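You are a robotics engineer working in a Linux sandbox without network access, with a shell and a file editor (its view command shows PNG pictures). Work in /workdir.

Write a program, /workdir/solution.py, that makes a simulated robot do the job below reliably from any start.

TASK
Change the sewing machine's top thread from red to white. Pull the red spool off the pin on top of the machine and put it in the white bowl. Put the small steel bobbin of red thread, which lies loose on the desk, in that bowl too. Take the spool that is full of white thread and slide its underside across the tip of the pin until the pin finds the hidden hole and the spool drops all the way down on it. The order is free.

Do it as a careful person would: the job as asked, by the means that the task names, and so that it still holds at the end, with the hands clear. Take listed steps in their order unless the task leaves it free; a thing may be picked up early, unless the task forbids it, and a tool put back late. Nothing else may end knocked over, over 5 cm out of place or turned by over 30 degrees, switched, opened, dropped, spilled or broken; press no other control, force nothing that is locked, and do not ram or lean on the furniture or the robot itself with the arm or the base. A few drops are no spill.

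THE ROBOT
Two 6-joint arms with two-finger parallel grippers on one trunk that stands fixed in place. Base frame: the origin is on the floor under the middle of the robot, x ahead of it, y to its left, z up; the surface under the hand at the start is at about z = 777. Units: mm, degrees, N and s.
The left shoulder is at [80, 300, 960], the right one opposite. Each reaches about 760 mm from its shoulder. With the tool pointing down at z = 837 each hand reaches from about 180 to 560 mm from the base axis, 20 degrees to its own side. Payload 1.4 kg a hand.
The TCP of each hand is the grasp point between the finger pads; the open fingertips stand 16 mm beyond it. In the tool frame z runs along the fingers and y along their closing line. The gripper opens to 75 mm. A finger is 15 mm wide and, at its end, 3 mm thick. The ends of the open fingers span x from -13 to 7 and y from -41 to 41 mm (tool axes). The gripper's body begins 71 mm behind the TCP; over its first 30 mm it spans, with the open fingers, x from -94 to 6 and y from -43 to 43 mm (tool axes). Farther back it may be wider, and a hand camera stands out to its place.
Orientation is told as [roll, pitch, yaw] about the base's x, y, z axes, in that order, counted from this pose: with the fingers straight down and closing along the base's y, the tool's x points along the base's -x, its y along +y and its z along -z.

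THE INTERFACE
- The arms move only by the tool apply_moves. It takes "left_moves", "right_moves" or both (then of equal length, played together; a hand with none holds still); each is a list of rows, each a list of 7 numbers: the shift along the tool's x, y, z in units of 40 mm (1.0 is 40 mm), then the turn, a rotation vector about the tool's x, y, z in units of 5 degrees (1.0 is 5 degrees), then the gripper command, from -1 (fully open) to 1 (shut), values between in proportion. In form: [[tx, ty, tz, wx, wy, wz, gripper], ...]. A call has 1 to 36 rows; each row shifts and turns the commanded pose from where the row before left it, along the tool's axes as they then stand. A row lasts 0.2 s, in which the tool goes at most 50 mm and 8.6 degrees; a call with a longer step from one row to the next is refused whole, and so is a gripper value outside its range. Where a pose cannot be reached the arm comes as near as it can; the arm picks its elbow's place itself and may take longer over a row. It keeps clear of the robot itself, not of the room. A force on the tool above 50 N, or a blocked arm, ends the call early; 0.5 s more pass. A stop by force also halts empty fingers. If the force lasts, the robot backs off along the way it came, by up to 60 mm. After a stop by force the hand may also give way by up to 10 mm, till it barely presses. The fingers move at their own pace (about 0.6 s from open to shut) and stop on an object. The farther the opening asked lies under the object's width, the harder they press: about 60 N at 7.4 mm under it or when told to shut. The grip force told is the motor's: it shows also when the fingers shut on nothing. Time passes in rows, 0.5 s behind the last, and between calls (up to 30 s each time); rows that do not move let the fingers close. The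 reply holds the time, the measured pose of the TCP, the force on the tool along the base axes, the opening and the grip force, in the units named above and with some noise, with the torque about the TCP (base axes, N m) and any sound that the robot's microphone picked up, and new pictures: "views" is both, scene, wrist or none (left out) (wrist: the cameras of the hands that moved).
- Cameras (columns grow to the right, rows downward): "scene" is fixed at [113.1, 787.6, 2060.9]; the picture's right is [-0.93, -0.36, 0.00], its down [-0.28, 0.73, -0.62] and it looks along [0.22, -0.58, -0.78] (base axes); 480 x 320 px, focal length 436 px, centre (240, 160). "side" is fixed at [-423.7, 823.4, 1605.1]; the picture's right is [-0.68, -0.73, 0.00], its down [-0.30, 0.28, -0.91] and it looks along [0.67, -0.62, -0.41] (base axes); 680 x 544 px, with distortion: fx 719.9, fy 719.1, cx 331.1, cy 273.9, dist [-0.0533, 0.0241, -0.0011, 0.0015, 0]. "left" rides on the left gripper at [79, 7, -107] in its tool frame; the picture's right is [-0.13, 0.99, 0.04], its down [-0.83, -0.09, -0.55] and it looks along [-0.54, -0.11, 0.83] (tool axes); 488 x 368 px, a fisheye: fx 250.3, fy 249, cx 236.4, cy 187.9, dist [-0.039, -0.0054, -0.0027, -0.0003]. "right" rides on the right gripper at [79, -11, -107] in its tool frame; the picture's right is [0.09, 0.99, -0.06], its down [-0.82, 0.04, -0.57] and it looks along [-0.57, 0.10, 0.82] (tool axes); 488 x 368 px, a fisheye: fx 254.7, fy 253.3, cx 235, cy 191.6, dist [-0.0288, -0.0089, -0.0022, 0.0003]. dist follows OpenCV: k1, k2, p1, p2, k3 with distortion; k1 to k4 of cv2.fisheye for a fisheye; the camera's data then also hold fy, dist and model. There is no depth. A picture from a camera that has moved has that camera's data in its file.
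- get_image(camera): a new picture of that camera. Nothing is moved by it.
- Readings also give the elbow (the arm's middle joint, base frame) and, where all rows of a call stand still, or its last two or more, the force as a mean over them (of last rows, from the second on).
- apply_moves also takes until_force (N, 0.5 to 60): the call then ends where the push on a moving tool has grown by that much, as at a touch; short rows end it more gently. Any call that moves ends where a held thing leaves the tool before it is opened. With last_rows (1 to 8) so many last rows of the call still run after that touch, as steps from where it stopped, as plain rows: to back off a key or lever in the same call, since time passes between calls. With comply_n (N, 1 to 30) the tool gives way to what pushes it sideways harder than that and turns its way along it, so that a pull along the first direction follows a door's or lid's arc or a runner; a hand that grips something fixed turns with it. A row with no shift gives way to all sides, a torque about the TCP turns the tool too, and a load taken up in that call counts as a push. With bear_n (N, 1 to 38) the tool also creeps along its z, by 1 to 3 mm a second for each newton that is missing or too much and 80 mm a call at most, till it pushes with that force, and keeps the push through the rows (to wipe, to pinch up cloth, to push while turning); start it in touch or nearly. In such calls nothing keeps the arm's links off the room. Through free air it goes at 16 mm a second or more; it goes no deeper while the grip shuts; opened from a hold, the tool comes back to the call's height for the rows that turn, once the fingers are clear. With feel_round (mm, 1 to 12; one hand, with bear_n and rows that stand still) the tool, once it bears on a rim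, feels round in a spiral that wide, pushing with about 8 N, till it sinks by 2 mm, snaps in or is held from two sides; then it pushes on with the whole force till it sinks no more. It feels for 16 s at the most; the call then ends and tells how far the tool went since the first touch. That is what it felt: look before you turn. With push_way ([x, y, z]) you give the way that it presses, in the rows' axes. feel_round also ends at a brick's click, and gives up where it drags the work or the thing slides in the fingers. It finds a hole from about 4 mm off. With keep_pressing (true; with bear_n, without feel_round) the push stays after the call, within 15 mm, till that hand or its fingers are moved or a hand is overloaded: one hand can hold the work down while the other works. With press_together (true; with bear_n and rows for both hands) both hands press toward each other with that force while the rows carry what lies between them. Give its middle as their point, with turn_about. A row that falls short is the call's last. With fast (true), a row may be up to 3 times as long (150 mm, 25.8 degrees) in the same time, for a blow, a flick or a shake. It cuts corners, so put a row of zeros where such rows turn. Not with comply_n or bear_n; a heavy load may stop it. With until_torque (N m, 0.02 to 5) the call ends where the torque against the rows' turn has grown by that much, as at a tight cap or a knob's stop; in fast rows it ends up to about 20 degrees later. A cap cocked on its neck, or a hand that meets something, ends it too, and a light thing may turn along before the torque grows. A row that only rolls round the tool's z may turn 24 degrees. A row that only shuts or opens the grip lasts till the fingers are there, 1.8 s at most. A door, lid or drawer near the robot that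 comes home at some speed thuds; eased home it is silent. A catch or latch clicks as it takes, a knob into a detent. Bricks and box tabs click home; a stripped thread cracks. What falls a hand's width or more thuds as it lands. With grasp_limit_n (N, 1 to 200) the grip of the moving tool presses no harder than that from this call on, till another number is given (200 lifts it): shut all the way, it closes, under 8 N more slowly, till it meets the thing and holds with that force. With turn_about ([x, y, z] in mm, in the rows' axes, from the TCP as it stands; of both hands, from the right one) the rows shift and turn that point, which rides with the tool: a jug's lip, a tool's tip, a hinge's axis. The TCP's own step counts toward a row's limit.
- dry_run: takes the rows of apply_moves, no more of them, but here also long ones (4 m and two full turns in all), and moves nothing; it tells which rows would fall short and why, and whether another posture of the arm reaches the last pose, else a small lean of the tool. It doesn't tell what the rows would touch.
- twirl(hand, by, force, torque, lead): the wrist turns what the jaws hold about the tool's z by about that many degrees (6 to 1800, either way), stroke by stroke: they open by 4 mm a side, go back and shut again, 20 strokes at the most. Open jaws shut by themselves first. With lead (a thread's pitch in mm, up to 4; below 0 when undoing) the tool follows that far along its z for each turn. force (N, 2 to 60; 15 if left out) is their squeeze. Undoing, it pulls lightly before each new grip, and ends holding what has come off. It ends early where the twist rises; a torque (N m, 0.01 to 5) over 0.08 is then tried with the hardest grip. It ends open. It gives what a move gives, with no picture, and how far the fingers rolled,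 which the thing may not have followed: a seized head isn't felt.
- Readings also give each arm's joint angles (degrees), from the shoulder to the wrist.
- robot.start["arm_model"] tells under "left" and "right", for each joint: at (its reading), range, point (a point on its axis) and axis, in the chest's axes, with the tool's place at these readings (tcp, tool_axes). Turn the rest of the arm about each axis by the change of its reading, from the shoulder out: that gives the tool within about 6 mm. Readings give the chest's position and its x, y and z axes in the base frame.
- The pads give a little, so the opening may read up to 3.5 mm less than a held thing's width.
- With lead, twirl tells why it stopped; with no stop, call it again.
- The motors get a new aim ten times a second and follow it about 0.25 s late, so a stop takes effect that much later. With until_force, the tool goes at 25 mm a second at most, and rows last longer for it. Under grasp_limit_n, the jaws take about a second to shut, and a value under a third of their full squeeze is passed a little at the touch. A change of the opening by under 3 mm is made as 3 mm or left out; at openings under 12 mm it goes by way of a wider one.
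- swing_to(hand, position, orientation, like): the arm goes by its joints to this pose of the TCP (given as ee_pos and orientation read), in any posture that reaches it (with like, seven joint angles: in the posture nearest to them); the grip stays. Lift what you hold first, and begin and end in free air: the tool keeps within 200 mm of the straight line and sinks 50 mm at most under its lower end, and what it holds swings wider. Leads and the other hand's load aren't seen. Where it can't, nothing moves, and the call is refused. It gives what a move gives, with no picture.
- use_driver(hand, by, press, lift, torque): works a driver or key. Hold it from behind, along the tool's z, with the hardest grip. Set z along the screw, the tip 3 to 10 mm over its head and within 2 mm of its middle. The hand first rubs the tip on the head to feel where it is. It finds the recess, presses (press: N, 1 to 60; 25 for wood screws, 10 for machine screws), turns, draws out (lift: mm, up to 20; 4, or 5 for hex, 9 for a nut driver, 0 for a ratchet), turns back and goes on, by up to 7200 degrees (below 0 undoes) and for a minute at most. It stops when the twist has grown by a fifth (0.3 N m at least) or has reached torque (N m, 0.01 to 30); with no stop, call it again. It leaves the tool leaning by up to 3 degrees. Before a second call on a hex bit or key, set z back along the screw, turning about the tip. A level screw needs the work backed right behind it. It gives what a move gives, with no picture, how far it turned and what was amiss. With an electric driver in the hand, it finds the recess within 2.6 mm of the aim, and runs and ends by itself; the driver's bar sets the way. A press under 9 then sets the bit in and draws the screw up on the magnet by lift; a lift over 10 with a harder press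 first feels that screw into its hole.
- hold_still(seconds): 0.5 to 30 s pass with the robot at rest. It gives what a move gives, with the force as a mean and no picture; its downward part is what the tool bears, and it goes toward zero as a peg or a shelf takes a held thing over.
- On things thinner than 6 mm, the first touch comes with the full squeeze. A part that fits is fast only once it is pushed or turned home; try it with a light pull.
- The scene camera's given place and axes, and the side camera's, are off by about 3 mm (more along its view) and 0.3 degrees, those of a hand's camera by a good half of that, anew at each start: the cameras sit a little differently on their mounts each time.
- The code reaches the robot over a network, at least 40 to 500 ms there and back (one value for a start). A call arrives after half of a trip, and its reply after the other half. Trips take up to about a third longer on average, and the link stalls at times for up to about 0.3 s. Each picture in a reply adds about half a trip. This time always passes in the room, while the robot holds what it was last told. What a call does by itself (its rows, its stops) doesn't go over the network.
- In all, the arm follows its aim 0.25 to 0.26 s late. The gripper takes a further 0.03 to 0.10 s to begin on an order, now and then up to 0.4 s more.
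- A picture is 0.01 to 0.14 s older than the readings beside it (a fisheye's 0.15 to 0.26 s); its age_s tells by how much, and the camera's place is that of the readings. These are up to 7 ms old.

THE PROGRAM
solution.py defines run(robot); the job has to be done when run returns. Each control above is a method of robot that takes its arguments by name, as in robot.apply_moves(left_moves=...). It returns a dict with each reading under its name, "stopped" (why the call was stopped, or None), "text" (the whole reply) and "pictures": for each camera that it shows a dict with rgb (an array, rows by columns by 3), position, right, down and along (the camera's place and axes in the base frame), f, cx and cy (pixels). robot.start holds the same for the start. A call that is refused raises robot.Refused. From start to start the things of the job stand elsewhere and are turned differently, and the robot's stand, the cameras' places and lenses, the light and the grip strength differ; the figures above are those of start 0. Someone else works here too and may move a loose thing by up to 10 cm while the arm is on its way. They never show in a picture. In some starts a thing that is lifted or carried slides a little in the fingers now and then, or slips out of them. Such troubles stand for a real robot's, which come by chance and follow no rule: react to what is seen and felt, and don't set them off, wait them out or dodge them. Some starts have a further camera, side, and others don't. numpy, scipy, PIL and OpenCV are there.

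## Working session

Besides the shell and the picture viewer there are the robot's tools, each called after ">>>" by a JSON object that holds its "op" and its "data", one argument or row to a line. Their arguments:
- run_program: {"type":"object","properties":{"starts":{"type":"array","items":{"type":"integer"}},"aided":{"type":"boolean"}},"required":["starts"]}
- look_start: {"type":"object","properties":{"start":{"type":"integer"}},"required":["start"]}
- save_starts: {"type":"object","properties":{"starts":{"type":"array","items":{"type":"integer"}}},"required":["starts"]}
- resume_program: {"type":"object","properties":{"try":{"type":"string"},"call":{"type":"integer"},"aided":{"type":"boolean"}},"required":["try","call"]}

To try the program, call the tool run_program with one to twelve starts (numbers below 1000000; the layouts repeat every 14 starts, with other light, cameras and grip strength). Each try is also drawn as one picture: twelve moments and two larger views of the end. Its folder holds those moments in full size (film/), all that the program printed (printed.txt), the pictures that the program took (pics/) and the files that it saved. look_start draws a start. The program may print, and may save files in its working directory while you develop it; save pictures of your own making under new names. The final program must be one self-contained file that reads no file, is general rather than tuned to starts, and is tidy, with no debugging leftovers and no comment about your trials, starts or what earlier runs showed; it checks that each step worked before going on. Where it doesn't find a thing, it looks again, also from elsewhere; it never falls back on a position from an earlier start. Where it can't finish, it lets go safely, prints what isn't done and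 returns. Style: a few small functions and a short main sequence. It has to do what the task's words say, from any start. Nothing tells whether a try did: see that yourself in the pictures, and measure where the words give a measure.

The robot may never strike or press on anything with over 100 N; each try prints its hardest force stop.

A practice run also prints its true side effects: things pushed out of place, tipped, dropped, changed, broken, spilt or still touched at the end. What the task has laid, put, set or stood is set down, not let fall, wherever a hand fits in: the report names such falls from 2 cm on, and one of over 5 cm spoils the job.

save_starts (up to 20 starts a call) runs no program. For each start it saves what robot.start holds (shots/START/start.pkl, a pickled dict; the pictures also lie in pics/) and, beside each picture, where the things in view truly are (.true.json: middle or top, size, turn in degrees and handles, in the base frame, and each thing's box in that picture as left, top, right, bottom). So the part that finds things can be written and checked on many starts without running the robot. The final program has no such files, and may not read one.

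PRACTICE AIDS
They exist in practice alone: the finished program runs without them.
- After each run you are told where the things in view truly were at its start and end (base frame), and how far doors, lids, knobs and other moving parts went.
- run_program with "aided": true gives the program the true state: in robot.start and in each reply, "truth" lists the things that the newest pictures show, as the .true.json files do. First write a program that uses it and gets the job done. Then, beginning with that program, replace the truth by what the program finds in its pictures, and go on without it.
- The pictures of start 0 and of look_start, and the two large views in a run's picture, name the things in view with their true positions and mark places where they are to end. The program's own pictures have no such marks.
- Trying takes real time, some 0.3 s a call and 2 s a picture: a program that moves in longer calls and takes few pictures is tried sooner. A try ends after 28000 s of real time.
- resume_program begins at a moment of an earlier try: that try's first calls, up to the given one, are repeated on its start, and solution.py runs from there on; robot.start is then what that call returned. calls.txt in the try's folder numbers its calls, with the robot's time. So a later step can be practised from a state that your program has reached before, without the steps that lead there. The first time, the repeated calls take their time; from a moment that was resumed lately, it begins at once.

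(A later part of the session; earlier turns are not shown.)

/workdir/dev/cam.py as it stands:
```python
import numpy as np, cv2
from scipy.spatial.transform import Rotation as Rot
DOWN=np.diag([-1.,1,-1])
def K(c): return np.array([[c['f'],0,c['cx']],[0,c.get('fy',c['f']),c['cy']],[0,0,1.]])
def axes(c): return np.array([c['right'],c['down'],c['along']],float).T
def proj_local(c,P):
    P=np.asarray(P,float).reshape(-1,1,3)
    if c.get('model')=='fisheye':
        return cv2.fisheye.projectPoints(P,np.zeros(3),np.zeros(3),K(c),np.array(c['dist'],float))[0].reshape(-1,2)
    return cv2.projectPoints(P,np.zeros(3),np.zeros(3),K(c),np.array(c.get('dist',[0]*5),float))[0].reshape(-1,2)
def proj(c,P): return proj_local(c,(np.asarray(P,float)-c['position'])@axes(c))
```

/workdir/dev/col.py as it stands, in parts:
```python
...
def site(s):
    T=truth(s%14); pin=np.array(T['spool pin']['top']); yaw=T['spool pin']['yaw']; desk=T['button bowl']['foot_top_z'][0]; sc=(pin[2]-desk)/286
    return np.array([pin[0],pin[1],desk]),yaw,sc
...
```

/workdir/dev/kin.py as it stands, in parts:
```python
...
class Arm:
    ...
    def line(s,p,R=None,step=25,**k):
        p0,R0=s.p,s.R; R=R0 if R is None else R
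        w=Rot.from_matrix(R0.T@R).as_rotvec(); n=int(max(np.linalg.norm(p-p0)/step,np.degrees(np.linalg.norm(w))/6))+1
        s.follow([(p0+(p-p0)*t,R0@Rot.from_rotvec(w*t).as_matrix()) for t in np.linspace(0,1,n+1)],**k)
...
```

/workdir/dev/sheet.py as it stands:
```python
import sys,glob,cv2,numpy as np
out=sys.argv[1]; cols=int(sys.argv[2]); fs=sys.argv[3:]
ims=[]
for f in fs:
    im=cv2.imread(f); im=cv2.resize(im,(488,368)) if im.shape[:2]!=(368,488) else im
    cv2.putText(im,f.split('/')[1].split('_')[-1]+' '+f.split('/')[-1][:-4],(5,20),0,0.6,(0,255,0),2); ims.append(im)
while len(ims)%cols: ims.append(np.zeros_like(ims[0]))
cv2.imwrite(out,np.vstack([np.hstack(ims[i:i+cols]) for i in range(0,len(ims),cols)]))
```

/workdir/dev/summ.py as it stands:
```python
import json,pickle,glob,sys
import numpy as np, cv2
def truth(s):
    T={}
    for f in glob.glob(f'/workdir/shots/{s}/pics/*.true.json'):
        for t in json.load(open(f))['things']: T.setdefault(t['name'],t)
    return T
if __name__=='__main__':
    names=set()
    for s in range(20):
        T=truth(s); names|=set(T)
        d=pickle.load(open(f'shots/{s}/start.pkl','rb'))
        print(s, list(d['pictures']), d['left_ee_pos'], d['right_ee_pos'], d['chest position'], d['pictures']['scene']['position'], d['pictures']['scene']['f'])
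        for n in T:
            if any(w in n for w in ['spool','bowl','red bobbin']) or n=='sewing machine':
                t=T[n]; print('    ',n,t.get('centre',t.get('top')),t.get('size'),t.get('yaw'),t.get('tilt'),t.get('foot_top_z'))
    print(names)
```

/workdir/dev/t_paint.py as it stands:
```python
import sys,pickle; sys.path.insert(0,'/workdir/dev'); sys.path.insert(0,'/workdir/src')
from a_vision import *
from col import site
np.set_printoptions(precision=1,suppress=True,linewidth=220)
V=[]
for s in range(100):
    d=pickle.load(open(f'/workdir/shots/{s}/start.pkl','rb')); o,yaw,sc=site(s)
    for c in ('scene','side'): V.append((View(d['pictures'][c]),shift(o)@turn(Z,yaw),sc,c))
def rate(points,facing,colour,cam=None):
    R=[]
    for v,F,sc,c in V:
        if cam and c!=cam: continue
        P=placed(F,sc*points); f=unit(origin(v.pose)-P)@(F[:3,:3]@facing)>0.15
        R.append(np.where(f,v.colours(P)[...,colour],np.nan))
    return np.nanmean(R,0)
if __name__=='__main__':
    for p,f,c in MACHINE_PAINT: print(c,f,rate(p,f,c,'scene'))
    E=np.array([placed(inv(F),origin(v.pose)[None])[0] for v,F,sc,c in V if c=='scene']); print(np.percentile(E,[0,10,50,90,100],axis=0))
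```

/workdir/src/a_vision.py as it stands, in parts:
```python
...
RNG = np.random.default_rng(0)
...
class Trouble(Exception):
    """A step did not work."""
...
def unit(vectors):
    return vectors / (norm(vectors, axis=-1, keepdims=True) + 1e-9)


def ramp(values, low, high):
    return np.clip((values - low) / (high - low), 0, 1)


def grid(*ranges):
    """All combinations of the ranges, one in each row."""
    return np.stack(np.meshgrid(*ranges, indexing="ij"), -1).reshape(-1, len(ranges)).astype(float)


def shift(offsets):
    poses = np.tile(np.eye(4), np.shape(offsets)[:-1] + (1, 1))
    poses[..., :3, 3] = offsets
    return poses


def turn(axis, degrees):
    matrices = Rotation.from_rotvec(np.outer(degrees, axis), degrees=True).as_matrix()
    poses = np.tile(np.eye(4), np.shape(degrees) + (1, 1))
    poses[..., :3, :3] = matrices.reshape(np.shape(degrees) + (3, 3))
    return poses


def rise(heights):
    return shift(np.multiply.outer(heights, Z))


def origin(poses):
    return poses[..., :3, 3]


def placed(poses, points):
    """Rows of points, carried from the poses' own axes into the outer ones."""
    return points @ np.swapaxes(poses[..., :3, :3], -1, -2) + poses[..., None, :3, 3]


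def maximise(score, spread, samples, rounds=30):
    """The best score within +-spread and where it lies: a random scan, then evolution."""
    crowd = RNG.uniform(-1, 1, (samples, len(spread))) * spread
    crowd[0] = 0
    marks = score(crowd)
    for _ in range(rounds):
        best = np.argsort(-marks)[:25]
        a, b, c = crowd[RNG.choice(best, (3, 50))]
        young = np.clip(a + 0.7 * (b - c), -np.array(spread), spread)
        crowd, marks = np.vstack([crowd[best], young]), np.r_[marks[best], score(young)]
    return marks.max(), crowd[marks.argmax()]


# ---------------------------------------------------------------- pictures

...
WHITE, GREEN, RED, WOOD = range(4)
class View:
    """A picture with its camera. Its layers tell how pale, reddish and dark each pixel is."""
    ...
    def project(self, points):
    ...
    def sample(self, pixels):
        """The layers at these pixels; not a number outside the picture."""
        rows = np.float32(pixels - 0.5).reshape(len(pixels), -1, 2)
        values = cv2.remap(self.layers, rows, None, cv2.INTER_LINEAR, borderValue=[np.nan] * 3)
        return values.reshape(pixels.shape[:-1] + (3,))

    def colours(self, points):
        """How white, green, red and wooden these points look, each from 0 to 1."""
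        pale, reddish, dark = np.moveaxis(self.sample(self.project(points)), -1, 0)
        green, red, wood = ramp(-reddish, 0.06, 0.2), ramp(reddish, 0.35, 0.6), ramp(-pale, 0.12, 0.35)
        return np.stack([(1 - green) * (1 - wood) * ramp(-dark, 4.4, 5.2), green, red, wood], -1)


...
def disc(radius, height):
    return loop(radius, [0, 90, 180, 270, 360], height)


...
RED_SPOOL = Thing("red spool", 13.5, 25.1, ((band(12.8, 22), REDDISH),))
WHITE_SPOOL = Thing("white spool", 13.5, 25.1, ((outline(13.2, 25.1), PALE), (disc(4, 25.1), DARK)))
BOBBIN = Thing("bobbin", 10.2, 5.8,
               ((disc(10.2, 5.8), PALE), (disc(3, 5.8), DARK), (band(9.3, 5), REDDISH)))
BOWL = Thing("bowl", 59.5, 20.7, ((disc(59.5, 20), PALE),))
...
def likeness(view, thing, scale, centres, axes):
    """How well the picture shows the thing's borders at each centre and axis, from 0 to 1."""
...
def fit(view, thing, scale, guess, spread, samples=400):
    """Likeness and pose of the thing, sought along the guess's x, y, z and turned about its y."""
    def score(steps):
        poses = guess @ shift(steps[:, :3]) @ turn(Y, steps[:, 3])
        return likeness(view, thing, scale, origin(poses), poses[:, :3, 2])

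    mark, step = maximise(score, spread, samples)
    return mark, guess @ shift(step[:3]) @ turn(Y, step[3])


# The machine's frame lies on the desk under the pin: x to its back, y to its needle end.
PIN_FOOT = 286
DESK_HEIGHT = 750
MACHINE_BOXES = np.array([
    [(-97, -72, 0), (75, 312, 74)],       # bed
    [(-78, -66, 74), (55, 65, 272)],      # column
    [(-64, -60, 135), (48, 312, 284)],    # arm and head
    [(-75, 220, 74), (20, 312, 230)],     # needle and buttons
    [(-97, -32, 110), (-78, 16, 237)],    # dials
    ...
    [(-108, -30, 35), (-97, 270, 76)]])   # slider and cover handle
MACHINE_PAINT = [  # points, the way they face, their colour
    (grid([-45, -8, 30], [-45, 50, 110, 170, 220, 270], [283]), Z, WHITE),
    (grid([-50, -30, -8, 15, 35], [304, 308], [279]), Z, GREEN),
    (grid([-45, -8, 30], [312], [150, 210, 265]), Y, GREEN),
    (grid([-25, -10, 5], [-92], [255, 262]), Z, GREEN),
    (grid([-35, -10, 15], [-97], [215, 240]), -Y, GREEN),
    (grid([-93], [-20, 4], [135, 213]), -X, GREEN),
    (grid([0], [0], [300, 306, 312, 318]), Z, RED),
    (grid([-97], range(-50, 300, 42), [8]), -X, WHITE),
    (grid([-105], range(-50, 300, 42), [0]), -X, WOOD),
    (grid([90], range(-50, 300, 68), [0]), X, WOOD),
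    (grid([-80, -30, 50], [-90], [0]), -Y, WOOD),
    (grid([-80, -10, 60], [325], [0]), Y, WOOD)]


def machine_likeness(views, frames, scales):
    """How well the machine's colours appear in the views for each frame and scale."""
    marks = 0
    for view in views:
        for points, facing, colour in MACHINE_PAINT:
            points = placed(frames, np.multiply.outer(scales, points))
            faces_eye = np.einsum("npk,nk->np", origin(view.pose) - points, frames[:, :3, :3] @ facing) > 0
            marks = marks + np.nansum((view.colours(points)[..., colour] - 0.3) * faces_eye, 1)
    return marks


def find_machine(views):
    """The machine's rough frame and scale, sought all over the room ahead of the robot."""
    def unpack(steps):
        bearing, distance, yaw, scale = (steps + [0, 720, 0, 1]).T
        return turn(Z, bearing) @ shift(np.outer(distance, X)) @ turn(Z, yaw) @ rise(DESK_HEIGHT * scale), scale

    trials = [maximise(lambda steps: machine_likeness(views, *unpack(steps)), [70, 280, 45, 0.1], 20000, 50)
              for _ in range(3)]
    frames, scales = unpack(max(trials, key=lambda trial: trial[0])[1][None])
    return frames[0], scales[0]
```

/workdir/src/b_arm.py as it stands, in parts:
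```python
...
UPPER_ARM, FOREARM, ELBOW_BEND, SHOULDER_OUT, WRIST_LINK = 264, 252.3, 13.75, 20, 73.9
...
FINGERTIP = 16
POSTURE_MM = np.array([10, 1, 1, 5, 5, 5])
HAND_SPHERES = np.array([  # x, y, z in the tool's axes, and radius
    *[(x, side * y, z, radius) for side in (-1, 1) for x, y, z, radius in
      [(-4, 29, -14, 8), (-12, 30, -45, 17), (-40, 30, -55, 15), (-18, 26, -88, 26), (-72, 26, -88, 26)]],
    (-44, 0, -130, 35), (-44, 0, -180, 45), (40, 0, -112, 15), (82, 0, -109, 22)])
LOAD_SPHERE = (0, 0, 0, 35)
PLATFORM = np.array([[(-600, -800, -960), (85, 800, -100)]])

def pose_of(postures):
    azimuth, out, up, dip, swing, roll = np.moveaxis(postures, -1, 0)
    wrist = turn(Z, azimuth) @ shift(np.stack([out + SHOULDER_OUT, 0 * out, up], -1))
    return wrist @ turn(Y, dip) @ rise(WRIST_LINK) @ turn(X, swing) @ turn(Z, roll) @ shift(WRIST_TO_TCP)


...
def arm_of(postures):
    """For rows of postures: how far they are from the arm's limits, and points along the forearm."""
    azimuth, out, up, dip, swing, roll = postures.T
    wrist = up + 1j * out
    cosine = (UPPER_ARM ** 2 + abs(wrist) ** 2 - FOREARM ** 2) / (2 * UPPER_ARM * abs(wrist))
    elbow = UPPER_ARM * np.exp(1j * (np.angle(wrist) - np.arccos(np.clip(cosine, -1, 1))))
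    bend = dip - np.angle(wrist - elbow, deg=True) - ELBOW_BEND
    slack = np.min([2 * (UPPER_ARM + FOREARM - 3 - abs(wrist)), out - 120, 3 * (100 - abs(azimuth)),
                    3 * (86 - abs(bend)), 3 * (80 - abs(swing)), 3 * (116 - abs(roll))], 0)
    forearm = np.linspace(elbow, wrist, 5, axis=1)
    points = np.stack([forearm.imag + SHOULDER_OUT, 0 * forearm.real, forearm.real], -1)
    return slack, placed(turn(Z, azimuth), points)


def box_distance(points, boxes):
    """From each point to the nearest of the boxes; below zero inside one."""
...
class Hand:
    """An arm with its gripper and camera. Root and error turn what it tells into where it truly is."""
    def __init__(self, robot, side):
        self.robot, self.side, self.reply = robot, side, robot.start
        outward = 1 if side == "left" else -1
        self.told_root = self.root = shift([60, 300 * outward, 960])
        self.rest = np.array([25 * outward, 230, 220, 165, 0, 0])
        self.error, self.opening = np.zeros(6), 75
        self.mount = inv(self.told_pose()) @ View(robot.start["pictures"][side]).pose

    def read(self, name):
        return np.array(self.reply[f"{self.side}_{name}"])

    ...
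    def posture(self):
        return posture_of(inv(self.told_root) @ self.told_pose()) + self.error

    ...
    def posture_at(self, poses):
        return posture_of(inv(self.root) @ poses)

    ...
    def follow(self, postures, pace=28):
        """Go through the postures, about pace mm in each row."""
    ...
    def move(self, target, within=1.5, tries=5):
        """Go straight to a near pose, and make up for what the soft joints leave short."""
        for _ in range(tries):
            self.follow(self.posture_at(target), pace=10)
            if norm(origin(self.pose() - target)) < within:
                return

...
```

```bash
cd /workdir; cat > dev/t_tex.py <<'EOF'
from t_paint import *
import warnings; warnings.simplefilter('ignore')
def tex(P,facing):
    R=[]
    for v,F,sc,c in V:
        Q=placed(F,sc*P.reshape(-1,3)).reshape(P.shape); f=unit(origin(v.pose)-Q)@(F[:3,:3]@facing)>0.25
        im=cv2.remap(np.float32(v.picture['rgb']),np.float32(v.project(Q)-.5),None,cv2.INTER_LINEAR,borderValue=[np.nan]*3)
        R.append(np.where(f[...,None],im,np.nan))
    return np.uint8(np.nan_to_num(np.nanmedian(R,0)))
ys=np.arange(-150,370,4); xs=np.arange(150,-150,-4); zs=np.arange(340,-20,-4)
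def lab(im,rows,cols,t):
    im=cv2.resize(im[...,::-1],None,fx=4,fy=4,interpolation=cv2.INTER_LINEAR).copy()
    for r in range(-100,400,50):
        p=int((r-rows[0])/(rows[1]-rows[0])*4+2); cv2.line(im,(0,p),(2000,p),(255,0,0),1) if r%100==0 else 0; cv2.putText(im,str(r),(0,p),0,.35,(0,0,0))
        p=int((r-cols[0])/(cols[1]-cols[0])*4+2); cv2.line(im,(p,0),(p,2000),(255,0,0),1) if r%100==0 else 0; cv2.putText(im,str(r),(p,10),0,.35,(0,0,0))
    cv2.putText(im,t,(30,30),0,.5,(0,255,255)); o=np.zeros((360,520,3),np.uint8); o[:im.shape[0],:im.shape[1]]=im; return o
T=[]
for z in (283,0): T.append(lab(tex(grid(xs,ys,[z]).reshape(len(xs),len(ys),3),Z),xs,ys,f'z={z}'))
for x in (-97,-70): T.append(lab(tex(grid(zs,ys,[x]).reshape(len(zs),len(ys),3)[...,::-1],-X),zs,ys,f'x={x}'))
for y,f in ((305,Y),(-70,-Y)): T.append(lab(tex(grid(zs,[y],xs).reshape(len(zs),len(xs),3)[...,::-1],f),zs,xs,f'y={y}'))
cv2.imwrite('/workdir/dev/s.png',np.vstack([np.hstack(T[:3]),np.hstack(T[3:])]))
EOF
cd dev; python3 t_tex.py
```

```text
(no output)
```

View /workdir/dev/s.png

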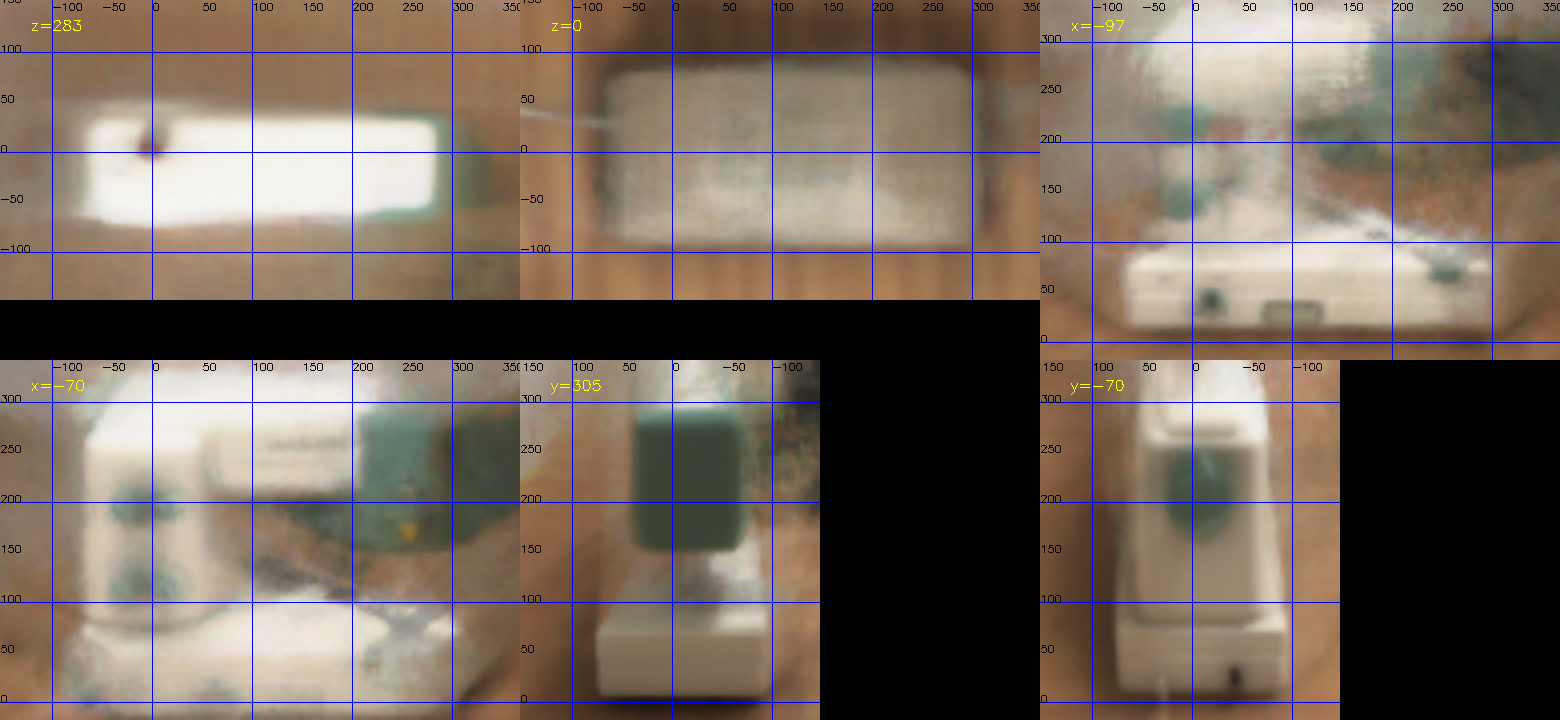

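```bash
cd /workdir; python3 - <<'EOF'
import re
s=open('src/a_vision.py').read()
i=s.index('MACHINE_PAINT = [')
s=s[:i]+'''MACHINE_PAINT = [  # points, the way they face, their colour
    (grid([-52, 22], [-52, 50, 110, 170, 220, 272], [283]), Z, WHITE),
    (grid([-50, -32, -15, 2, 20], [291], [281]), Z, GREEN),
    (grid([-48, -12, 24], [300], [175, 220, 265]), Y, GREEN),
    (grid([-66], [228, 285], [205, 262]), -X, GREEN),
    (grid([-20, -5, 10], [-88], [258]), Z, GREEN),
    (grid([-22, 12], [-97], [215, 240]), -Y, GREEN),
    (grid([-90], [-16, 0], [135, 213]), -X, GREEN),
    (grid([0], [0], [296, 303, 310]), Z, RED),
    (grid([-78], range(-50, 230, 45), [74]), Z, WHITE),
    (grid([-108], range(-50, 300, 56), [0]), -X, WOOD),
    (grid([100], range(-50, 300, 68), [74]), Z, WOOD),
    (grid([-80, -30, 50], [-90], [0]), -Y, WOOD),
    (grid([-80, -10, 60], [325], [0]), Y, WOOD)]


def machine_likeness(views, frames, scales):
    """How well the machine's colours appear in the views for each frame and scale."""
    marks = 0
    for view in views:
        for points, facing, colour in MACHINE_PAINT:
            points = placed(frames, np.multiply.outer(scales, points))
            slant = np.einsum("npk,nk->np", unit(origin(view.pose) - points), frames[:, :3, :3] @ facing)
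            agreement = (view.colours(points, colour) - 0.3) * (1 if colour in (WHITE, WOOD) else 2)
            marks = marks + np.nansum(agreement * ramp(slant, 0, 0.15), 1)
    return marks


def find_machine(views):
    """The machine's rough frame and scale, sought all over the room ahead of the robot."""
    def unpack(steps):
        x, y, yaw, scale = steps.T
        middle = shift(np.c_[x, y, DESK_HEIGHT * scale]) @ turn(Z, yaw)
        return middle @ shift(np.outer(scale, -120 * Y)), scale

    def score(steps):
        return machine_likeness(views, *unpack(steps))

    coarse = grid(range(250, 950, 18), range(-750, 751, 18), range(-70, 71, 7), [0.96, 1.04])
    starts = coarse[np.argsort(-score(coarse))[:8]]
    _, best = max((maximise(score, start, [50, 50, 10, 0.06], 500) for start in starts), key=lambda t: t[0])
    frames, scales = unpack(best[None])
    return frames[0], scales[0]
'''
s=s.replace('''def maximise(score, spread, samples, rounds=30):
    """The best score within +-spread and where it lies: a random scan, then evolution."""
    crowd = RNG.uniform(-1, 1, (samples, len(spread))) * spread
    crowd[0] = 0
''','''def maximise(score, guess, spread, samples, rounds=30):
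    """The best score within guess +- spread and where it lies: a random scan, then evolution."""
    low, high = np.subtract(guess, spread), np.add(guess, spread)
    crowd = RNG.uniform(low, high, (samples, len(spread)))
    crowd[0] = guess
''').replace("-np.array(spread), spread)","low, high)").replace("maximise(score, spread, samples)","maximise(score, 0, spread, samples)")
s=s.replace('''    def colours(self, points):
        """How white, green, red and wooden these points look, each from 0 to 1."""
        pale, reddish, dark = np.moveaxis(self.sample(self.project(points)), -1, 0)
        green, red, wood = ramp(-reddish, 0.06, 0.2), ramp(reddish, 0.35, 0.6), ramp(-pale, 0.12, 0.35)
        return np.stack([(1 - green) * (1 - wood) * ramp(-dark, 4.4, 5.2), green, red, wood], -1)
''','''    def colours(self, points, colour):
        """How white, green, red or wooden these points look, from 0 to 1."""
        pale, reddish, dark = np.moveaxis(self.sample(self.project(points)), -1, 0)
        green, red, wood = ramp(-reddish, 0.04, 0.14), ramp(reddish, 0.35, 0.6), ramp(-pale, 0.12, 0.35)
        return ((1 - green) * (1 - wood) * ramp(-dark, 4.4, 5.2), green, red, wood)[colour]
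''')
open('src/a_vision.py','w').write(s)
EOF
cat > dev/t_machine.py <<'EOF'
import sys,pickle,time; sys.path.insert(0,'/workdir/dev'); sys.path.insert(0,'/workdir/src')
from a_vision import *
from col import site
from multiprocessing import Pool
cams=sys.argv[1].split(',')
def one(s):
    d=pickle.load(open(f'/workdir/shots/{s}/start.pkl','rb')); o,yaw,sc=site(s); V=[View(d['pictures'][c]) for c in cams]
    t=time.time(); F,k=find_machine(V); T=shift(o)@turn(Z,yaw)
    e=origin(F@rise(311*k))-origin(T@rise(311*sc))
    return [s,*e,np.degrees(np.arctan2(F[1,0],F[0,0]))-yaw,100*(k-sc),machine_likeness(V,F[None],np.array([k]))[0],machine_likeness(V,T[None],np.array([sc]))[0],time.time()-t]
R=np.array(Pool(2).map(one,range(int(sys.argv[2]) if len(sys.argv)>2 else 100)))
np.set_printoptions(precision=1)
print(np.percentile(R[:,1:],[2,10,50,90,98],axis=0)); bad=R[(norm(R[:,1:4],axis=1)>60)|(abs(R[:,4])>8)]; print(len(bad)); print(bad[:10])
EOF
time python3 dev/t_machine.py scene 70
```

```text
multiprocessing.pool.RemoteTraceback: 
"""
Traceback (most recent call last):
  File "/workdir/dev/t_machine.py", line 8, in one
    t=time.time(); F,k=find_machine(V); T=shift(o)@turn(Z,yaw)
                       ~~~~~~~~~~~~^^^
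  File "/workdir/src/a_vision.py", line 239, in find_machine
    starts = coarse[np.argsort(-score(coarse))[:8]]
                                ~~~~~^^^^^^^^
  File "/workdir/src/a_vision.py", line 236, in score
    return machine_likeness(views, *unpack(steps))
  File "/workdir/src/a_vision.py", line 223, in machine_likeness
    agreement = (view.colours(points, colour) - 0.3) * (1 if colour in (WHITE, WOOD) else 2)
                 ~~~~~~~~~~~~^^^^^^^^^^^^^^^^
  File "/workdir/src/a_vision.py", line 117, in colours
    pale, reddish, dark = np.moveaxis(self.sample(self.project(points)), -1, 0)
                                      ~~~~~~~~~~~^^^^^^^^^^^^^^^^^^^^^^
  File "/workdir/src/a_vision.py", line 112, in sample
    values = cv2.remap(self.layers, rows, None, cv2.INTER_LINEAR, borderValue=[np.nan] * 3)
cv2.error: OpenCV(4.12.0) /io/opencv/modules/imgproc/src/imgwarp.cpp:1713: error: (-215:Assertion failed) dst.cols < SHRT_MAX && dst.rows < SHRT_MAX && src.cols < SHRT_MAX && src.rows < SHRT_MAX in function 'remap'

"""

The above exception was the direct cause of the following exception:

Traceback (most recent call last):
  File "/workdir/dev/t_machine.py", line 11, in <module>
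    R=np.array(Pool(2).map(one,range(int(sys.argv[2]) if len(sys.argv)>2 else 100)))
               ~~~~~~~~~~~^^^^^^^^^^^^^^^^^^^^^^^^^^^^^^^^^^^^^^^^^^^^^^^^^^^^^^^^^
cv2.error: OpenCV(4.12.0) /io/opencv/modules/imgproc/src/imgwarp.cpp:1713: error: (-215:Assertion failed) dst.cols < SHRT_MAX && dst.rows < SHRT_MAX && src.cols < SHRT_MAX && src.rows < SHRT_MAX in function 'remap'


real	0m1.646s
user	0m2.213s
sys	0m0.695s
```

```bash
cd /workdir; python3 - <<'EOF'
s=open('src/a_vision.py').read()
i=s.index('def maximise'); j=s.index('# ---------------------------------------------------------------- pictures')
s=s[:i]+'''def rated(score, crowd):
    return np.concatenate([score(crowd[first:first + 2000]) for first in range(0, len(crowd), 2000)])


def maximise(score, guess, spread, samples=300, rounds=30):
    """The best score within guess +- spread and where it lies: a random scan, then evolution."""
    low, high = np.subtract(guess, spread), np.add(guess, spread)
    crowd = RNG.uniform(low, high, (samples, len(spread)))
    crowd[0] = guess
    marks = rated(score, crowd)
    for _ in range(rounds):
        best = np.argsort(-marks)[:25]
        a, b, c = crowd[RNG.choice(best, (3, 50))]
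        young = np.clip(a + 0.7 * (b - c), low, high)
        crowd, marks = np.vstack([crowd[best], young]), np.r_[marks[best], score(young)]
    return marks.max(), crowd[marks.argmax()]


def best_of(findings):
    return max(findings, key=lambda finding: finding[0])


def scan(score, guesses, spread):
    """The best score around the most promising of many guesses, and where it lies."""
    promising = guesses[np.argsort(-rated(score, guesses))[:6]]
    return best_of(maximise(score, guess, spread) for guess in promising)


'''+s[j:]
s=s.replace('''    starts = coarse[np.argsort(-score(coarse))[:8]]
    _, best = max((maximise(score, start, [50, 50, 10, 0.06], 500) for start in starts), key=lambda t: t[0])
    frames, scales = unpack(best[None])
''','''    frames, scales = unpack(scan(score, coarse, [40, 40, 10, 0.06])[1][None])
''')
open('src/a_vision.py','w').write(s)
EOF
time python3 dev/t_machine.py scene 70
```

```text
[[-59.4 -18.6 -54.   -4.4  -4.5  15.3   9.1   1.3]
 [-14.4 -10.4 -26.   -3.3  -2.7  20.7  12.9   1.3]
 [ -0.9   3.5 -14.3  -1.4  -1.2  32.1  25.3   1.4]
 [ 19.2  42.8  -1.    2.8   0.3  41.8  36.1   1.6]
 [286.7 206.1  15.6  76.2   1.2  44.9  39.6   1.7]]
7
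[[  10.   -78.2  251.9  -24.    29.4   -2.6   18.5   12.2    1.4]
 [  17.   216.5  156.7    6.9   80.5    1.1   25.6   12.4    1.6]
 [  18.   469.1  190.4  -67.3  127.    -6.4   18.1    1.4    1.4]
 [  25.   329.7  130.4   29.9   -4.3    2.4    8.     9.8    1.3]
 [  31.   206.   118.9  -24.7   67.4   -1.9   20.2   17.2    1.5]
 [  36.  -113.1  215.7  -57.    18.1   -4.9   21.5   10.2    1.4]
 [  59.   204.9  119.6   -1.    69.1    0.4   15.1   17.3    1.4]]
real	0m52.798s
user	1m42.585s
sys	0m0.143s
```

```bash
cd /workdir; python3 dev/sheet.py dev/s.png 3 $(for s in 10 17 18 25 31 36; do echo shots/$s/pics/*scene.png; done)
```

```text
(no output)
```

View /workdir/dev/s.png

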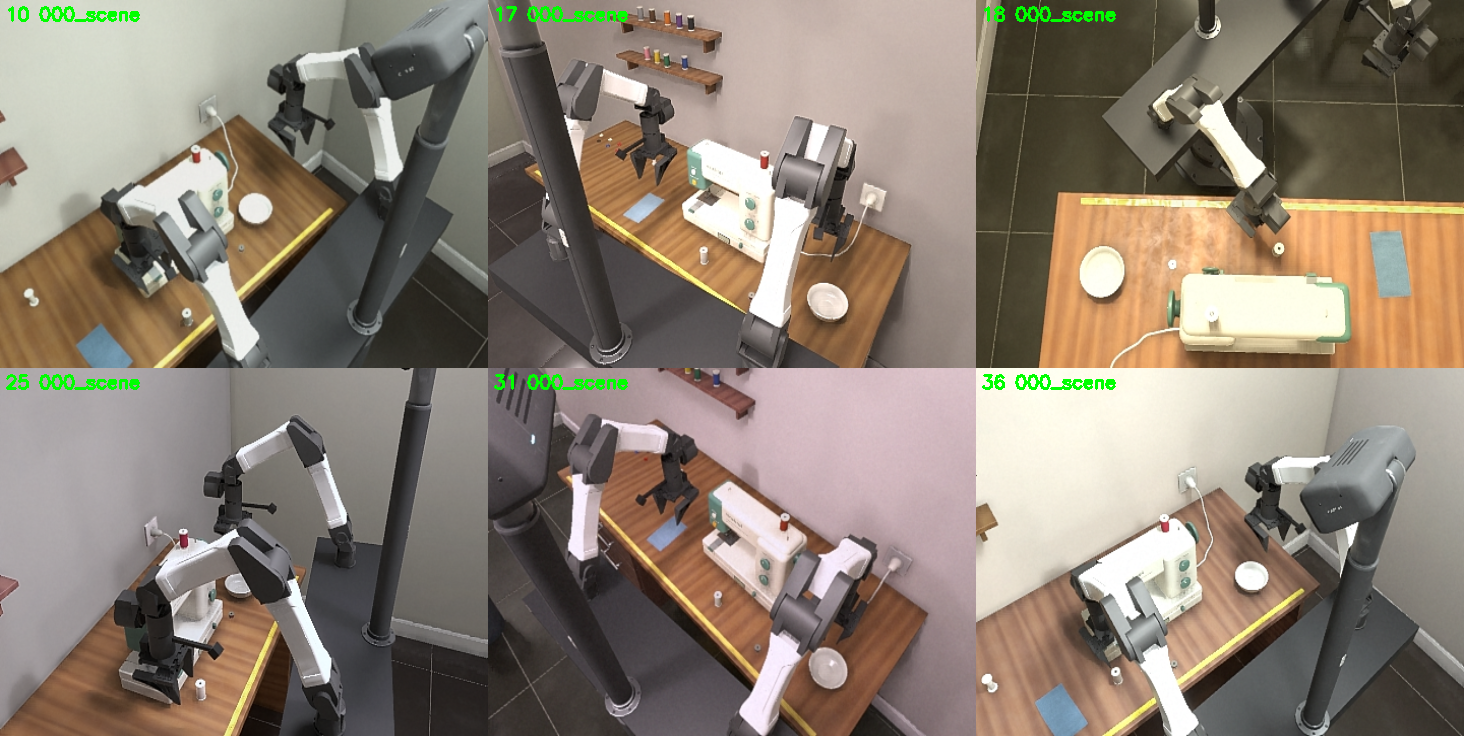

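```bash
cd /workdir; python3 - <<'EOF'
s=open('src/b_arm.py').read()
s=s.replace("    forearm = np.linspace(elbow, wrist, 5, axis=1)\n","    motor = wrist + (WRIST_LINK - 66j) * np.exp(1j * np.radians(dip))\n    forearm = np.c_[np.linspace(elbow, wrist, 5, axis=1), motor]\n")
s=s.replace("(-44, 0, -180, 45)","(-44, 0, -180, 38)").replace("[25 * outward, 230, 220, 165, 0, 0]","[10 * outward, 150, 370, 130, 0, 0]")
s=s.replace("out - 120","out - 100").replace("LOAD_SPHERE = (0, 0, 0, 35)\n","TRAVEL_SPHERES = np.vstack([HAND_SPHERES, (0, 0, 0, 35)])\nFOREARM_RADIUS = 40\n")
open('src/b_arm.py','w').write(s)
s=open('src/a_vision.py').read()
s=s.replace("PIN_FOOT = 286\n","PIN_FOOT, PIN_LENGTH = 286, 46\nSEAT_HEIGHT = PIN_FOOT + RED_SPOOL.half\n")
open('src/a_vision.py','w').write(s)
EOF
cat > src/c_job.py <<'EOF'


# ---------------------------------------------------------------- the workplace

HOVER = 65
HEADINGS = turn(Z, np.arange(0, 360, 10))
BOWL_FLOOR = 10
SEEN = 0.45


class Workplace:
    """What is known of the room: the pose of a spool seated on the pin, the scale, and the things' places."""

    def __init__(self, robot):
        self.robot, self.hands = robot, [Hand(robot, "left"), Hand(robot, "right")]
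        self.seat, self.scale, self.places = np.eye(4), 1, {}

    @property
    def frame(self):
        return self.seat @ rise(-SEAT_HEIGHT * self.scale)

    def at(self, points):
        return placed(self.frame, self.scale * np.asarray(points))

    def obstacles(self, without):
        boxes = [*(MACHINE_BOXES * self.scale), [(-2000, -2000, -500), (2000, 2000, 0)]]
        for thing in self.places.keys() - {without}:
            place = inv(self.frame) @ self.places[thing]
            if thing is BOWL:
                boxes += [(rim * (1, 1, 0), rim) for rim in placed(place, self.scale * disc(BOWL.radius, BOWL.half)[1::2])]
            else:
                size = self.scale * extent(thing, place[:3, 2])
                boxes.append((origin(place) - size, origin(place) + size))
        return np.array(boxes)

    def ease(self, hand, postures, without=None, spheres=HAND_SPHERES):
        """How many mm each posture is from the arm's limits and from touching anything."""
        rows = postures.reshape(-1, 6)
        slack, forearm = arm_of(rows - hand.error)
        near = slack > -30
        centres = np.concatenate([placed(pose_of(rows[near]), spheres[:, :3]), forearm[near]], 1)
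        radii = np.r_[spheres[:, 3], np.full(forearm.shape[1], FOREARM_RADIUS)]
        room = box_distance(placed(inv(self.frame) @ hand.root, centres), self.obstacles(without))
        room = np.minimum(room, box_distance(centres, PLATFORM)) - radii
        slack[near] = np.minimum(slack[near], room.min(1))
        return slack.reshape(postures.shape[:-1])

    def merit(self, hand, poses, without=None, lift=HOVER, ample=25):
        """From 0 to 1: how comfortably the hand reaches each pose and rises from it."""
        postures = hand.posture_at(poses)
        ease = np.min([self.ease(hand, postures + (0, 0, up, 0, 0, 0), without) for up in {0, lift}], 0)
        return ramp(ease, 0, ample) * np.exp(-abs(postures[..., 4:]).sum(-1) / 400)

    def travel(self, hand, goal):
        """Take the hand to a posture along a clear way; the other hand goes to rest first."""
        for other in self.hands:
            if other is not hand and norm((other.posture() - other.rest) * POSTURE_MM) > 80:
                other.follow(self.way(other, other.rest))
        hand.follow(self.way(hand, goal))

    def way(self, hand, goal):
        """Postures that lead to the goal: in and up from the start, across, then out and down."""
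        start = hand.posture()

        def corners(detours):
            ways = np.tile([start, 0.8 * start + 0.2 * goal, 0.2 * start + 0.8 * goal, goal], (len(detours), 1, 1))
            ways[:, 1:3, :4] += detours.reshape(-1, 2, 4)
            return ways

        def clearance(ways):
            postures = np.linspace(ways[:, :-1], ways[:, 1:], 8, axis=2)
            return self.ease(hand, postures, spheres=TRAVEL_SPHERES)

        def score(detours):
            ways = corners(detours)
            lengths = norm(np.diff(ways, axis=1) * POSTURE_MM, axis=-1)
            tight = np.maximum(45 - clearance(ways), 0) / 15
            return -np.sum(lengths * (1 + np.mean(tight ** 4, -1)), 1)

        best = corners(maximise(score, 0, [15, 150, 250, 25] * 2, 100, 8)[1][None])
        room = clearance(best).ravel()
        if room.min() < min(0, room[0] - 3, room[-1] - 3):
            raise Trouble(f"no clear way for the {hand.side} arm")
        return best[0, 1:]


def extent(thing, axis):
    """How far a thing reaches from its centre, in directions that have these cosines with its axis."""
    return thing.half * abs(axis) + thing.radius * np.sqrt(np.maximum(1 - axis ** 2, 0))


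def pick_best(merits, poses):
    index = np.unravel_index(merits.argmax(), merits.shape)
    return merits[index], poses[index]


# ---------------------------------------------------------------- looking

def viewpoint(work, hand, point, distance, upward, heading, pitch):
    """Merit and pose for a look at the point, as near to the wished one as there is room."""
    x, y, _ = point - origin(hand.root)
    changes = grid(np.geomspace(0.7, 2.5, 14), range(-60, 61, 10), range(-40, 41, 8))
    sight = placed(hand.mount, np.outer(distance * changes[:, 0], unit(np.array([0, -upward, 1]))))
    facing = turn(Z, np.degrees(np.arctan2(y, x)) + heading + changes[:, 1]) @ turn(Y, 180 - pitch - changes[:, 2])
    poses = shift(point) @ facing @ shift(-sight)
    cost = 3 * abs(np.log(changes[:, 0])) + abs(changes[:, 1:]).sum(1) / 60
    return pick_best(work.merit(hand, poses, lift=0, ample=50) ** 2 * np.exp(-cost), poses)


def look_at(work, hands, point, *wish):
    merit, pose, hand = best_of((*viewpoint(work, hand, point, *wish), hand) for hand in hands)
    if merit <= 0:
        raise Trouble("no room to look")
    work.travel(hand, hand.posture_at(pose))
    return hand.view()


def see_on_pin(work, view, thing, spread, samples=400):
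    """Likeness and pose of a spool near the seat; the pose's y points away from the camera."""
    x, y, _ = origin(work.seat - view.pose)
    guess = shift(origin(work.seat)) @ turn(Z, np.degrees(np.arctan2(-x, y)))
    return fit(view, thing, work.scale, guess, [spread, spread, spread, 8], samples)


def calibrate(work, hand):
    """Learn the hand's errors and the scale from several views of the red spool on the pin."""
    def misfit(unknowns):
        error, spool, scale = np.r_[0, 0, 0, unknowns[:3]], unknowns[3:6], unknowns[6]
        told, seen, across = (np.array(column) for column in zip(*sightings))
        cameras = inv(hand.told_root @ pose_of(told + error) @ hand.mount)
        expected = placed(cameras, spool[None])[:, 0]
        return np.r_[np.ravel(unit(expected) - unit(seen)) / 0.004,
                     np.log(norm(expected, axis=1) / norm(scale * seen, axis=1)) / 0.015,
                     np.sum(cameras[:, :3, 2] * across, 1) / 0.02,
                     error / 3, (spool[2] - scale * (DESK_HEIGHT + SEAT_HEIGHT)) / 8]

    sightings, unknowns = [], np.r_[0, 0, 0, origin(work.seat), work.scale]
    for wish in [(350, 0.3, 0, 50), (240, 0.1, 30, 45), (240, 0.55, -30, 70), (150, 0.1, -20, 55),
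                 (150, 0.55, 20, 80), (150, 0.3, 0, 40), (350, 0.1, 0, 55)]:
        view = look_at(work, [hand], origin(work.seat), *wish)
        spread = 10 + 70 / 3 ** len(sightings)
        mark, pose = see_on_pin(work, view, RED_SPOOL, spread, int(5 * spread ** 2))
        if mark > SEEN:
            pose = inv(view.pose) @ pose
            sightings.append((hand.posture() - hand.error, origin(pose) / work.scale, pose[:3, 0]))
            unknowns = least_squares(misfit, unknowns, loss="soft_l1", x_scale="jac").x
            hand.error[3:], work.scale = unknowns[:3], unknowns[6]
            hand.root = shift(origin(work.seat) - unknowns[3:6]) @ hand.told_root
    if len(sightings) < 4:
        raise Trouble("the red spool is not to be seen on the pin")


def resting(work, thing, feet, headings, tilts):
    """Poses of a thing that rests on these points, tilted toward these headings."""
    heights = work.scale * extent(thing, np.cos(np.radians(tilts)))
    return shift(feet) @ turn(Z, headings) @ rise(heights) @ turn(Y, tilts)


def see_on_desk(work, view, thing, around, radius):
    """Likeness and pose of a thing that stands or lies on the desk near a point."""
    def look(tilt, headings):
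        def poses(steps):
            return resting(work, thing, steps[:, :3], steps[:, 3], tilt)

        def score(steps):
            found = poses(steps)
            return likeness(view, thing, work.scale, origin(found), found[:, :3, 2])

        plain = view.colours(origin(resting(work, thing, feet, 0, tilt)), WOOD) < (2 if thing is RED_SPOOL else 1)
        guesses = np.vstack([np.c_[feet[plain], np.full(plain.sum(), heading)] for heading in headings] + [np.r_[feet[0], 0]])
        mark, step = scan(score, guesses, [6, 6, 3, 15])
        return mark, poses(step[None])[0]

    steps = np.arange(-radius, radius, 3)
    feet = grid(around[0] + steps, around[1] + steps, [origin(work.frame)[2]])
    feet = feet[box_distance(placed(inv(work.frame), feet), work.scale * MACHINE_BOXES[:1]) > 0]
    ways = [(0, [0])] if thing is BOWL else [(0, [0]), (90, range(0, 180, 20))]
    return best_of(look(*way) for way in ways)


def survey(work, things):
    """Look along the desk and note where the things are."""
    for distance, pitch in [(260, 0), (330, 25)]:
        spots = work.at(grid([-170], [-300, -90, 120, 330], [0]))
        views = [look_at(work, work.hands, spot, distance, 0.25, 0, pitch) for spot in spots]
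        for thing in things - work.places.keys():
            mark, place = best_of(see_on_desk(work, view, thing, spot, 170) for view, spot in zip(views, spots))
            if mark > SEEN:
                work.places[thing] = place
        if things <= work.places.keys():
            return


def look_again(work, hand, thing):
    """Note where a thing on the desk is now; tells whether it has stayed where it was."""
    before = work.places.pop(thing)
    mark, place = see_on_desk(work, hand.view(), thing, origin(before), 130)
    if mark < SEEN:
        raise Trouble(f"the {thing.name} is no longer there")
    work.places[thing] = place
    return norm(origin(place - before)) < 6 and abs(place[:3, 2] @ before[:3, 2]) > 0.98


# ---------------------------------------------------------------- handling

def holds(work, thing):
    """The ways to hold a thing: tool poses in its axes, at growing angles to its axis."""
    up = 0.6 * work.scale * max(thing.half - thing.radius, 0)
    back = FINGERTIP + 2.5 - work.scale * min(thing.half, thing.radius)
    return rise(up) @ turn(Y, 180 - np.arange(0, 121, 5)) @ rise(-back)


def grips(work, hand, thing, places, worth):
    """Merits and poses of the level grips on a thing at each place, given the worth of each hold."""
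    sides = (places[:, None] @ np.concatenate([HEADINGS, turn(Y, 180) @ HEADINGS]))
    poses = sides[:, abs(sides[0, :, 2, 1]) < 0.1, None] @ holds(work, thing)
    merits = np.zeros(poses.shape[:3])
    merits[..., worth > 0] = work.merit(hand, poses[:, :, worth > 0], thing)
    return merits * worth * (0.8 - 0.2 * poses[..., 2, 2]), poses


def worth_of_holds(work, hand, thing, goals):
    """How well each way to hold the thing serves to bring it to one of the goals."""
    poses, worth = goals
    return np.max(work.merit(hand, poses[:, None] @ holds(work, thing), thing) * worth[:, None], 0)


def best_grip(work, thing, goals):
    place = work.places[thing][None]
    return best_of((*pick_best(*grips(work, hand, thing, place, worth_of_holds(work, hand, thing, goals))), hand)
                   for hand in work.hands)


def goals_on_pin(work):
    return work.seat @ HEADINGS, np.ones(len(HEADINGS))


def goals_in_bowl(work, thing):
    """Poses on the bowl's floor, best near its middle, flat, and apart from what lies there."""
    x, y, heading, tilt = grid([-20, 0, 20], [-20, 0, 20], range(0, 360, 20), range(-75, 91, 15)).T
    floor = np.c_[x, y, np.full_like(x, BOWL_FLOOR - BOWL.half)]
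    poses = resting(work, thing, origin(work.places[BOWL]) + work.scale * floor, heading, tilt)
    worth = np.exp(-abs(np.hypot(x, y) - 12) / 30 - abs(np.sin(np.radians(2 * tilt))) / 3)
    for other in work.places.keys() - {BOWL, thing}:
        worth *= ramp(norm(origin(poses - work.places[other])[:, :2], axis=1), -5, 40)
    return poses, worth


def goals_for_new_grip(work, thing, goals):
    """Poses that lay a thing on the desk, from where a hand can take it on to the goals."""
    x, y, heading = grid(range(-235, -139, 30), range(-200, 401, 50), range(0, 360, 15)).T
    feet = work.at(np.c_[x, y, 0 * x])
    lying = resting(work, thing, feet, heading, 90)
    onward = np.max([grips(work, hand, thing, lying, worth_of_holds(work, hand, thing, goals))[0].max((1, 2))
                     for hand in work.hands], 0)
    tilts, useful = np.array([[90], [75], [60]]), onward > 0
    poses = resting(work, thing, feet[useful], heading[useful], tilts)
    return poses.reshape(-1, 4, 4), np.ravel(onward[useful] * (tilts / 90) ** 2)


def pick(work, thing, goals):
    """Take the thing in a way that serves for the goals; returns the hand and how it holds the thing."""
    _, grip, hand = best_grip(work, thing, goals)
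    on_pin = work.places[thing] is work.seat
    for _ in range(5):
        hand.opening = 55
        work.travel(hand, hand.posture_at(rise(HOVER) @ grip))
        stayed = on_pin or look_again(work, hand, thing)
        merit, grip, hand = best_grip(work, thing, goals)
        if merit <= 0:
            raise Trouble(f"the {thing.name} is out of reach")
        if stayed:
            break
    work.travel(hand, hand.posture_at(rise(HOVER) @ grip))
    hold = inv(work.places.pop(thing)) @ grip
    hand.move(rise(HOVER / 2) @ grip, within=3)
    hand.move(grip)
    hand.grip(0)
    hand.move(rise(HOVER) @ grip, within=4)
    return hand, hold


def run(robot):
    work = Workplace(robot)
EOF
cat > dev/build.sh <<'EOF'
#!/bin/sh
cd /workdir; cat src/a_vision.py src/b_arm.py src/c_job.py > dev/main.py
EOF
chmod +x dev/build.sh; sh dev/build.sh
cat > dev/t_plan.py <<'EOF'
import sys,pickle,time; sys.path.insert(0,'/workdir/dev')
from main import *
from col import site
from summ import truth
np.set_printoptions(precision=0,suppress=True,linewidth=220)
class R: pass
def setup(s):
    r=R(); r.start=pickle.load(open(f'/workdir/shots/{s}/start.pkl','rb')); w=Workplace(r); o,yaw,sc=site(s); T=truth(s)
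    w.scale=sc; w.seat=shift(o)@turn(Z,yaw)@rise(SEAT_HEIGHT*sc)
    for t,n in ((BOWL,'button bowl'),(BOBBIN,'red bobbin'),(WHITE_SPOOL,'white thread spool')): w.places[t]=shift(np.array(T[n]['centre'],float))
    w.places[RED_SPOOL]=w.seat
    return w
def one(s):
    w=setup(s); out=f'{s}:'; t0=time.time()
    def d(b): return f' {b[0]:.2f}{b[2].side[0]} p{np.degrees(np.arccos(-b[1][2,2])):.0f}'
    for t in (BOBBIN,RED_SPOOL): out+=' '+t.name[:3]+d(best_grip(w,t,goals_in_bowl(w,t)))
    del w.places[RED_SPOOL],w.places[BOBBIN]
    g=goals_on_pin(w); out+=' | white'+d(best_grip(w,WHITE_SPOOL,g))
    g2=goals_for_new_grip(w,WHITE_SPOOL,g); out+=f' relay {g2[1].max():.2f}'+d(best_grip(w,WHITE_SPOOL,g2))
    for h in w.hands:
        k=worth_of_holds(w,h,WHITE_SPOOL,g); a=np.flatnonzero(k>0)*5
        if len(a): out+=f' | pin {h.side[0]} {a[0]}-{a[-1]} best {k.argmax()*5} {k.max():.2f}'
    return out+f' {time.time()-t0:.0f}s'
if __name__=='__main__':
    from multiprocessing import Pool
    print('\n'.join(Pool(2).map(one,range(14))))
EOF
OMP_NUM_THREADS=1 python3 dev/t_plan.py
```

```text
multiprocessing.pool.RemoteTraceback: 
"""
Traceback (most recent call last):
  File "/workdir/dev/t_plan.py", line 19, in one
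    g2=goals_for_new_grip(w,WHITE_SPOOL,g); out+=f' relay {g2[1].max():.2f}'+d(best_grip(w,WHITE_SPOOL,g2))
                                                           ~~~~~~~~~^^
ValueError: zero-size array to reduction operation maximum which has no identity
"""

The above exception was the direct cause of the following exception:

Traceback (most recent call last):
  File "/workdir/dev/t_plan.py", line 26, in <module>
    print('\n'.join(Pool(2).map(one,range(14))))
                    ~~~~~~~~~~~^^^^^^^^^^^^^^^
ValueError: zero-size array to reduction operation maximum which has no identity
```

```bash
cd /workdir; sed -i "s/out+=f' relay {g2\[1\].max():.2f}'+d(best_grip(w,WHITE_SPOOL,g2))/out+=(f' relay {g2[1].max():.2f}'+d(best_grip(w,WHITE_SPOOL,g2))) if len(g2[1]) else ' NO RELAY'/" dev/t_plan.py; OMP_NUM_THREADS=1 python3 dev/t_plan.py
```

```text
0: bob 0.59r p35 red 0.35r p75 | white 0.00l p0 relay 0.78 0.38l p45 | pin l 70-90 best 75 0.86 | pin r 75-85 best 75 0.66 8s
1: bob 0.49r p30 red 0.46r p70 | white 0.00l p0 relay 0.89 0.42l p45 | pin l 65-90 best 75 0.98 | pin r 65-90 best 70 0.96 8s
2: bob 0.65r p15 red 0.00l p0 | white 0.00l p0 NO RELAY 3s
3: bob 0.47r p25 red 0.65r p40 | white 0.95r p40 relay 0.85 0.55l p45 | pin l 50-95 best 65 0.99 | pin r 40-95 best 40 0.99 10s
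4: bob 0.57r p35 red 0.49r p70 | white 0.00l p0 relay 0.82 0.40r p45 | pin r 65-90 best 70 0.96 6s
5: bob 0.47r p15 red 0.60r p50 | white 0.68r p50 relay 0.86 0.55l p45 | pin l 50-95 best 65 1.00 | pin r 45-95 best 50 1.00 10s
6: bob 0.52r p35 red 0.41r p75 | white 0.00l p0 relay 0.74 0.36r p45 | pin r 70-90 best 75 0.84 5s
7: bob 0.39r p35 red 0.51l p55 | white 0.22l p55 relay 0.88 0.45l p45 | pin l 55-95 best 75 0.98 | pin r 70-95 best 75 0.91 9s
8: bob 0.52r p25 red 0.55r p60 | white 0.26l p55 relay 0.88 0.48l p45 | pin l 55-95 best 55 0.99 | pin r 55-95 best 65 0.98 9s
9: bob 0.00l p0 red 0.00l p0 | white 0.00l p0 relay 0.03 0.02l p45 | pin l 90-90 best 90 0.04 2s
10: bob 0.40r p35 red 0.57r p50 | white 0.80l p45 relay 0.88 0.49l p45 | pin l 45-95 best 45 0.98 | pin r 45-95 best 50 0.99 10s
11: bob 0.46r p40 red 0.68r p40 | white 0.90r p40 relay 0.86 0.53l p45 | pin l 55-95 best 65 0.99 | pin r 40-95 best 40 0.99 10s
12: bob 0.24l p5 red 0.21l p80 | white 0.00l p0 relay 0.72 0.36l p45 | pin l 75-90 best 75 0.89 4s
13: bob 0.64r p30 red 0.00l p0 | white 0.00l p0 NO RELAY 2s
```

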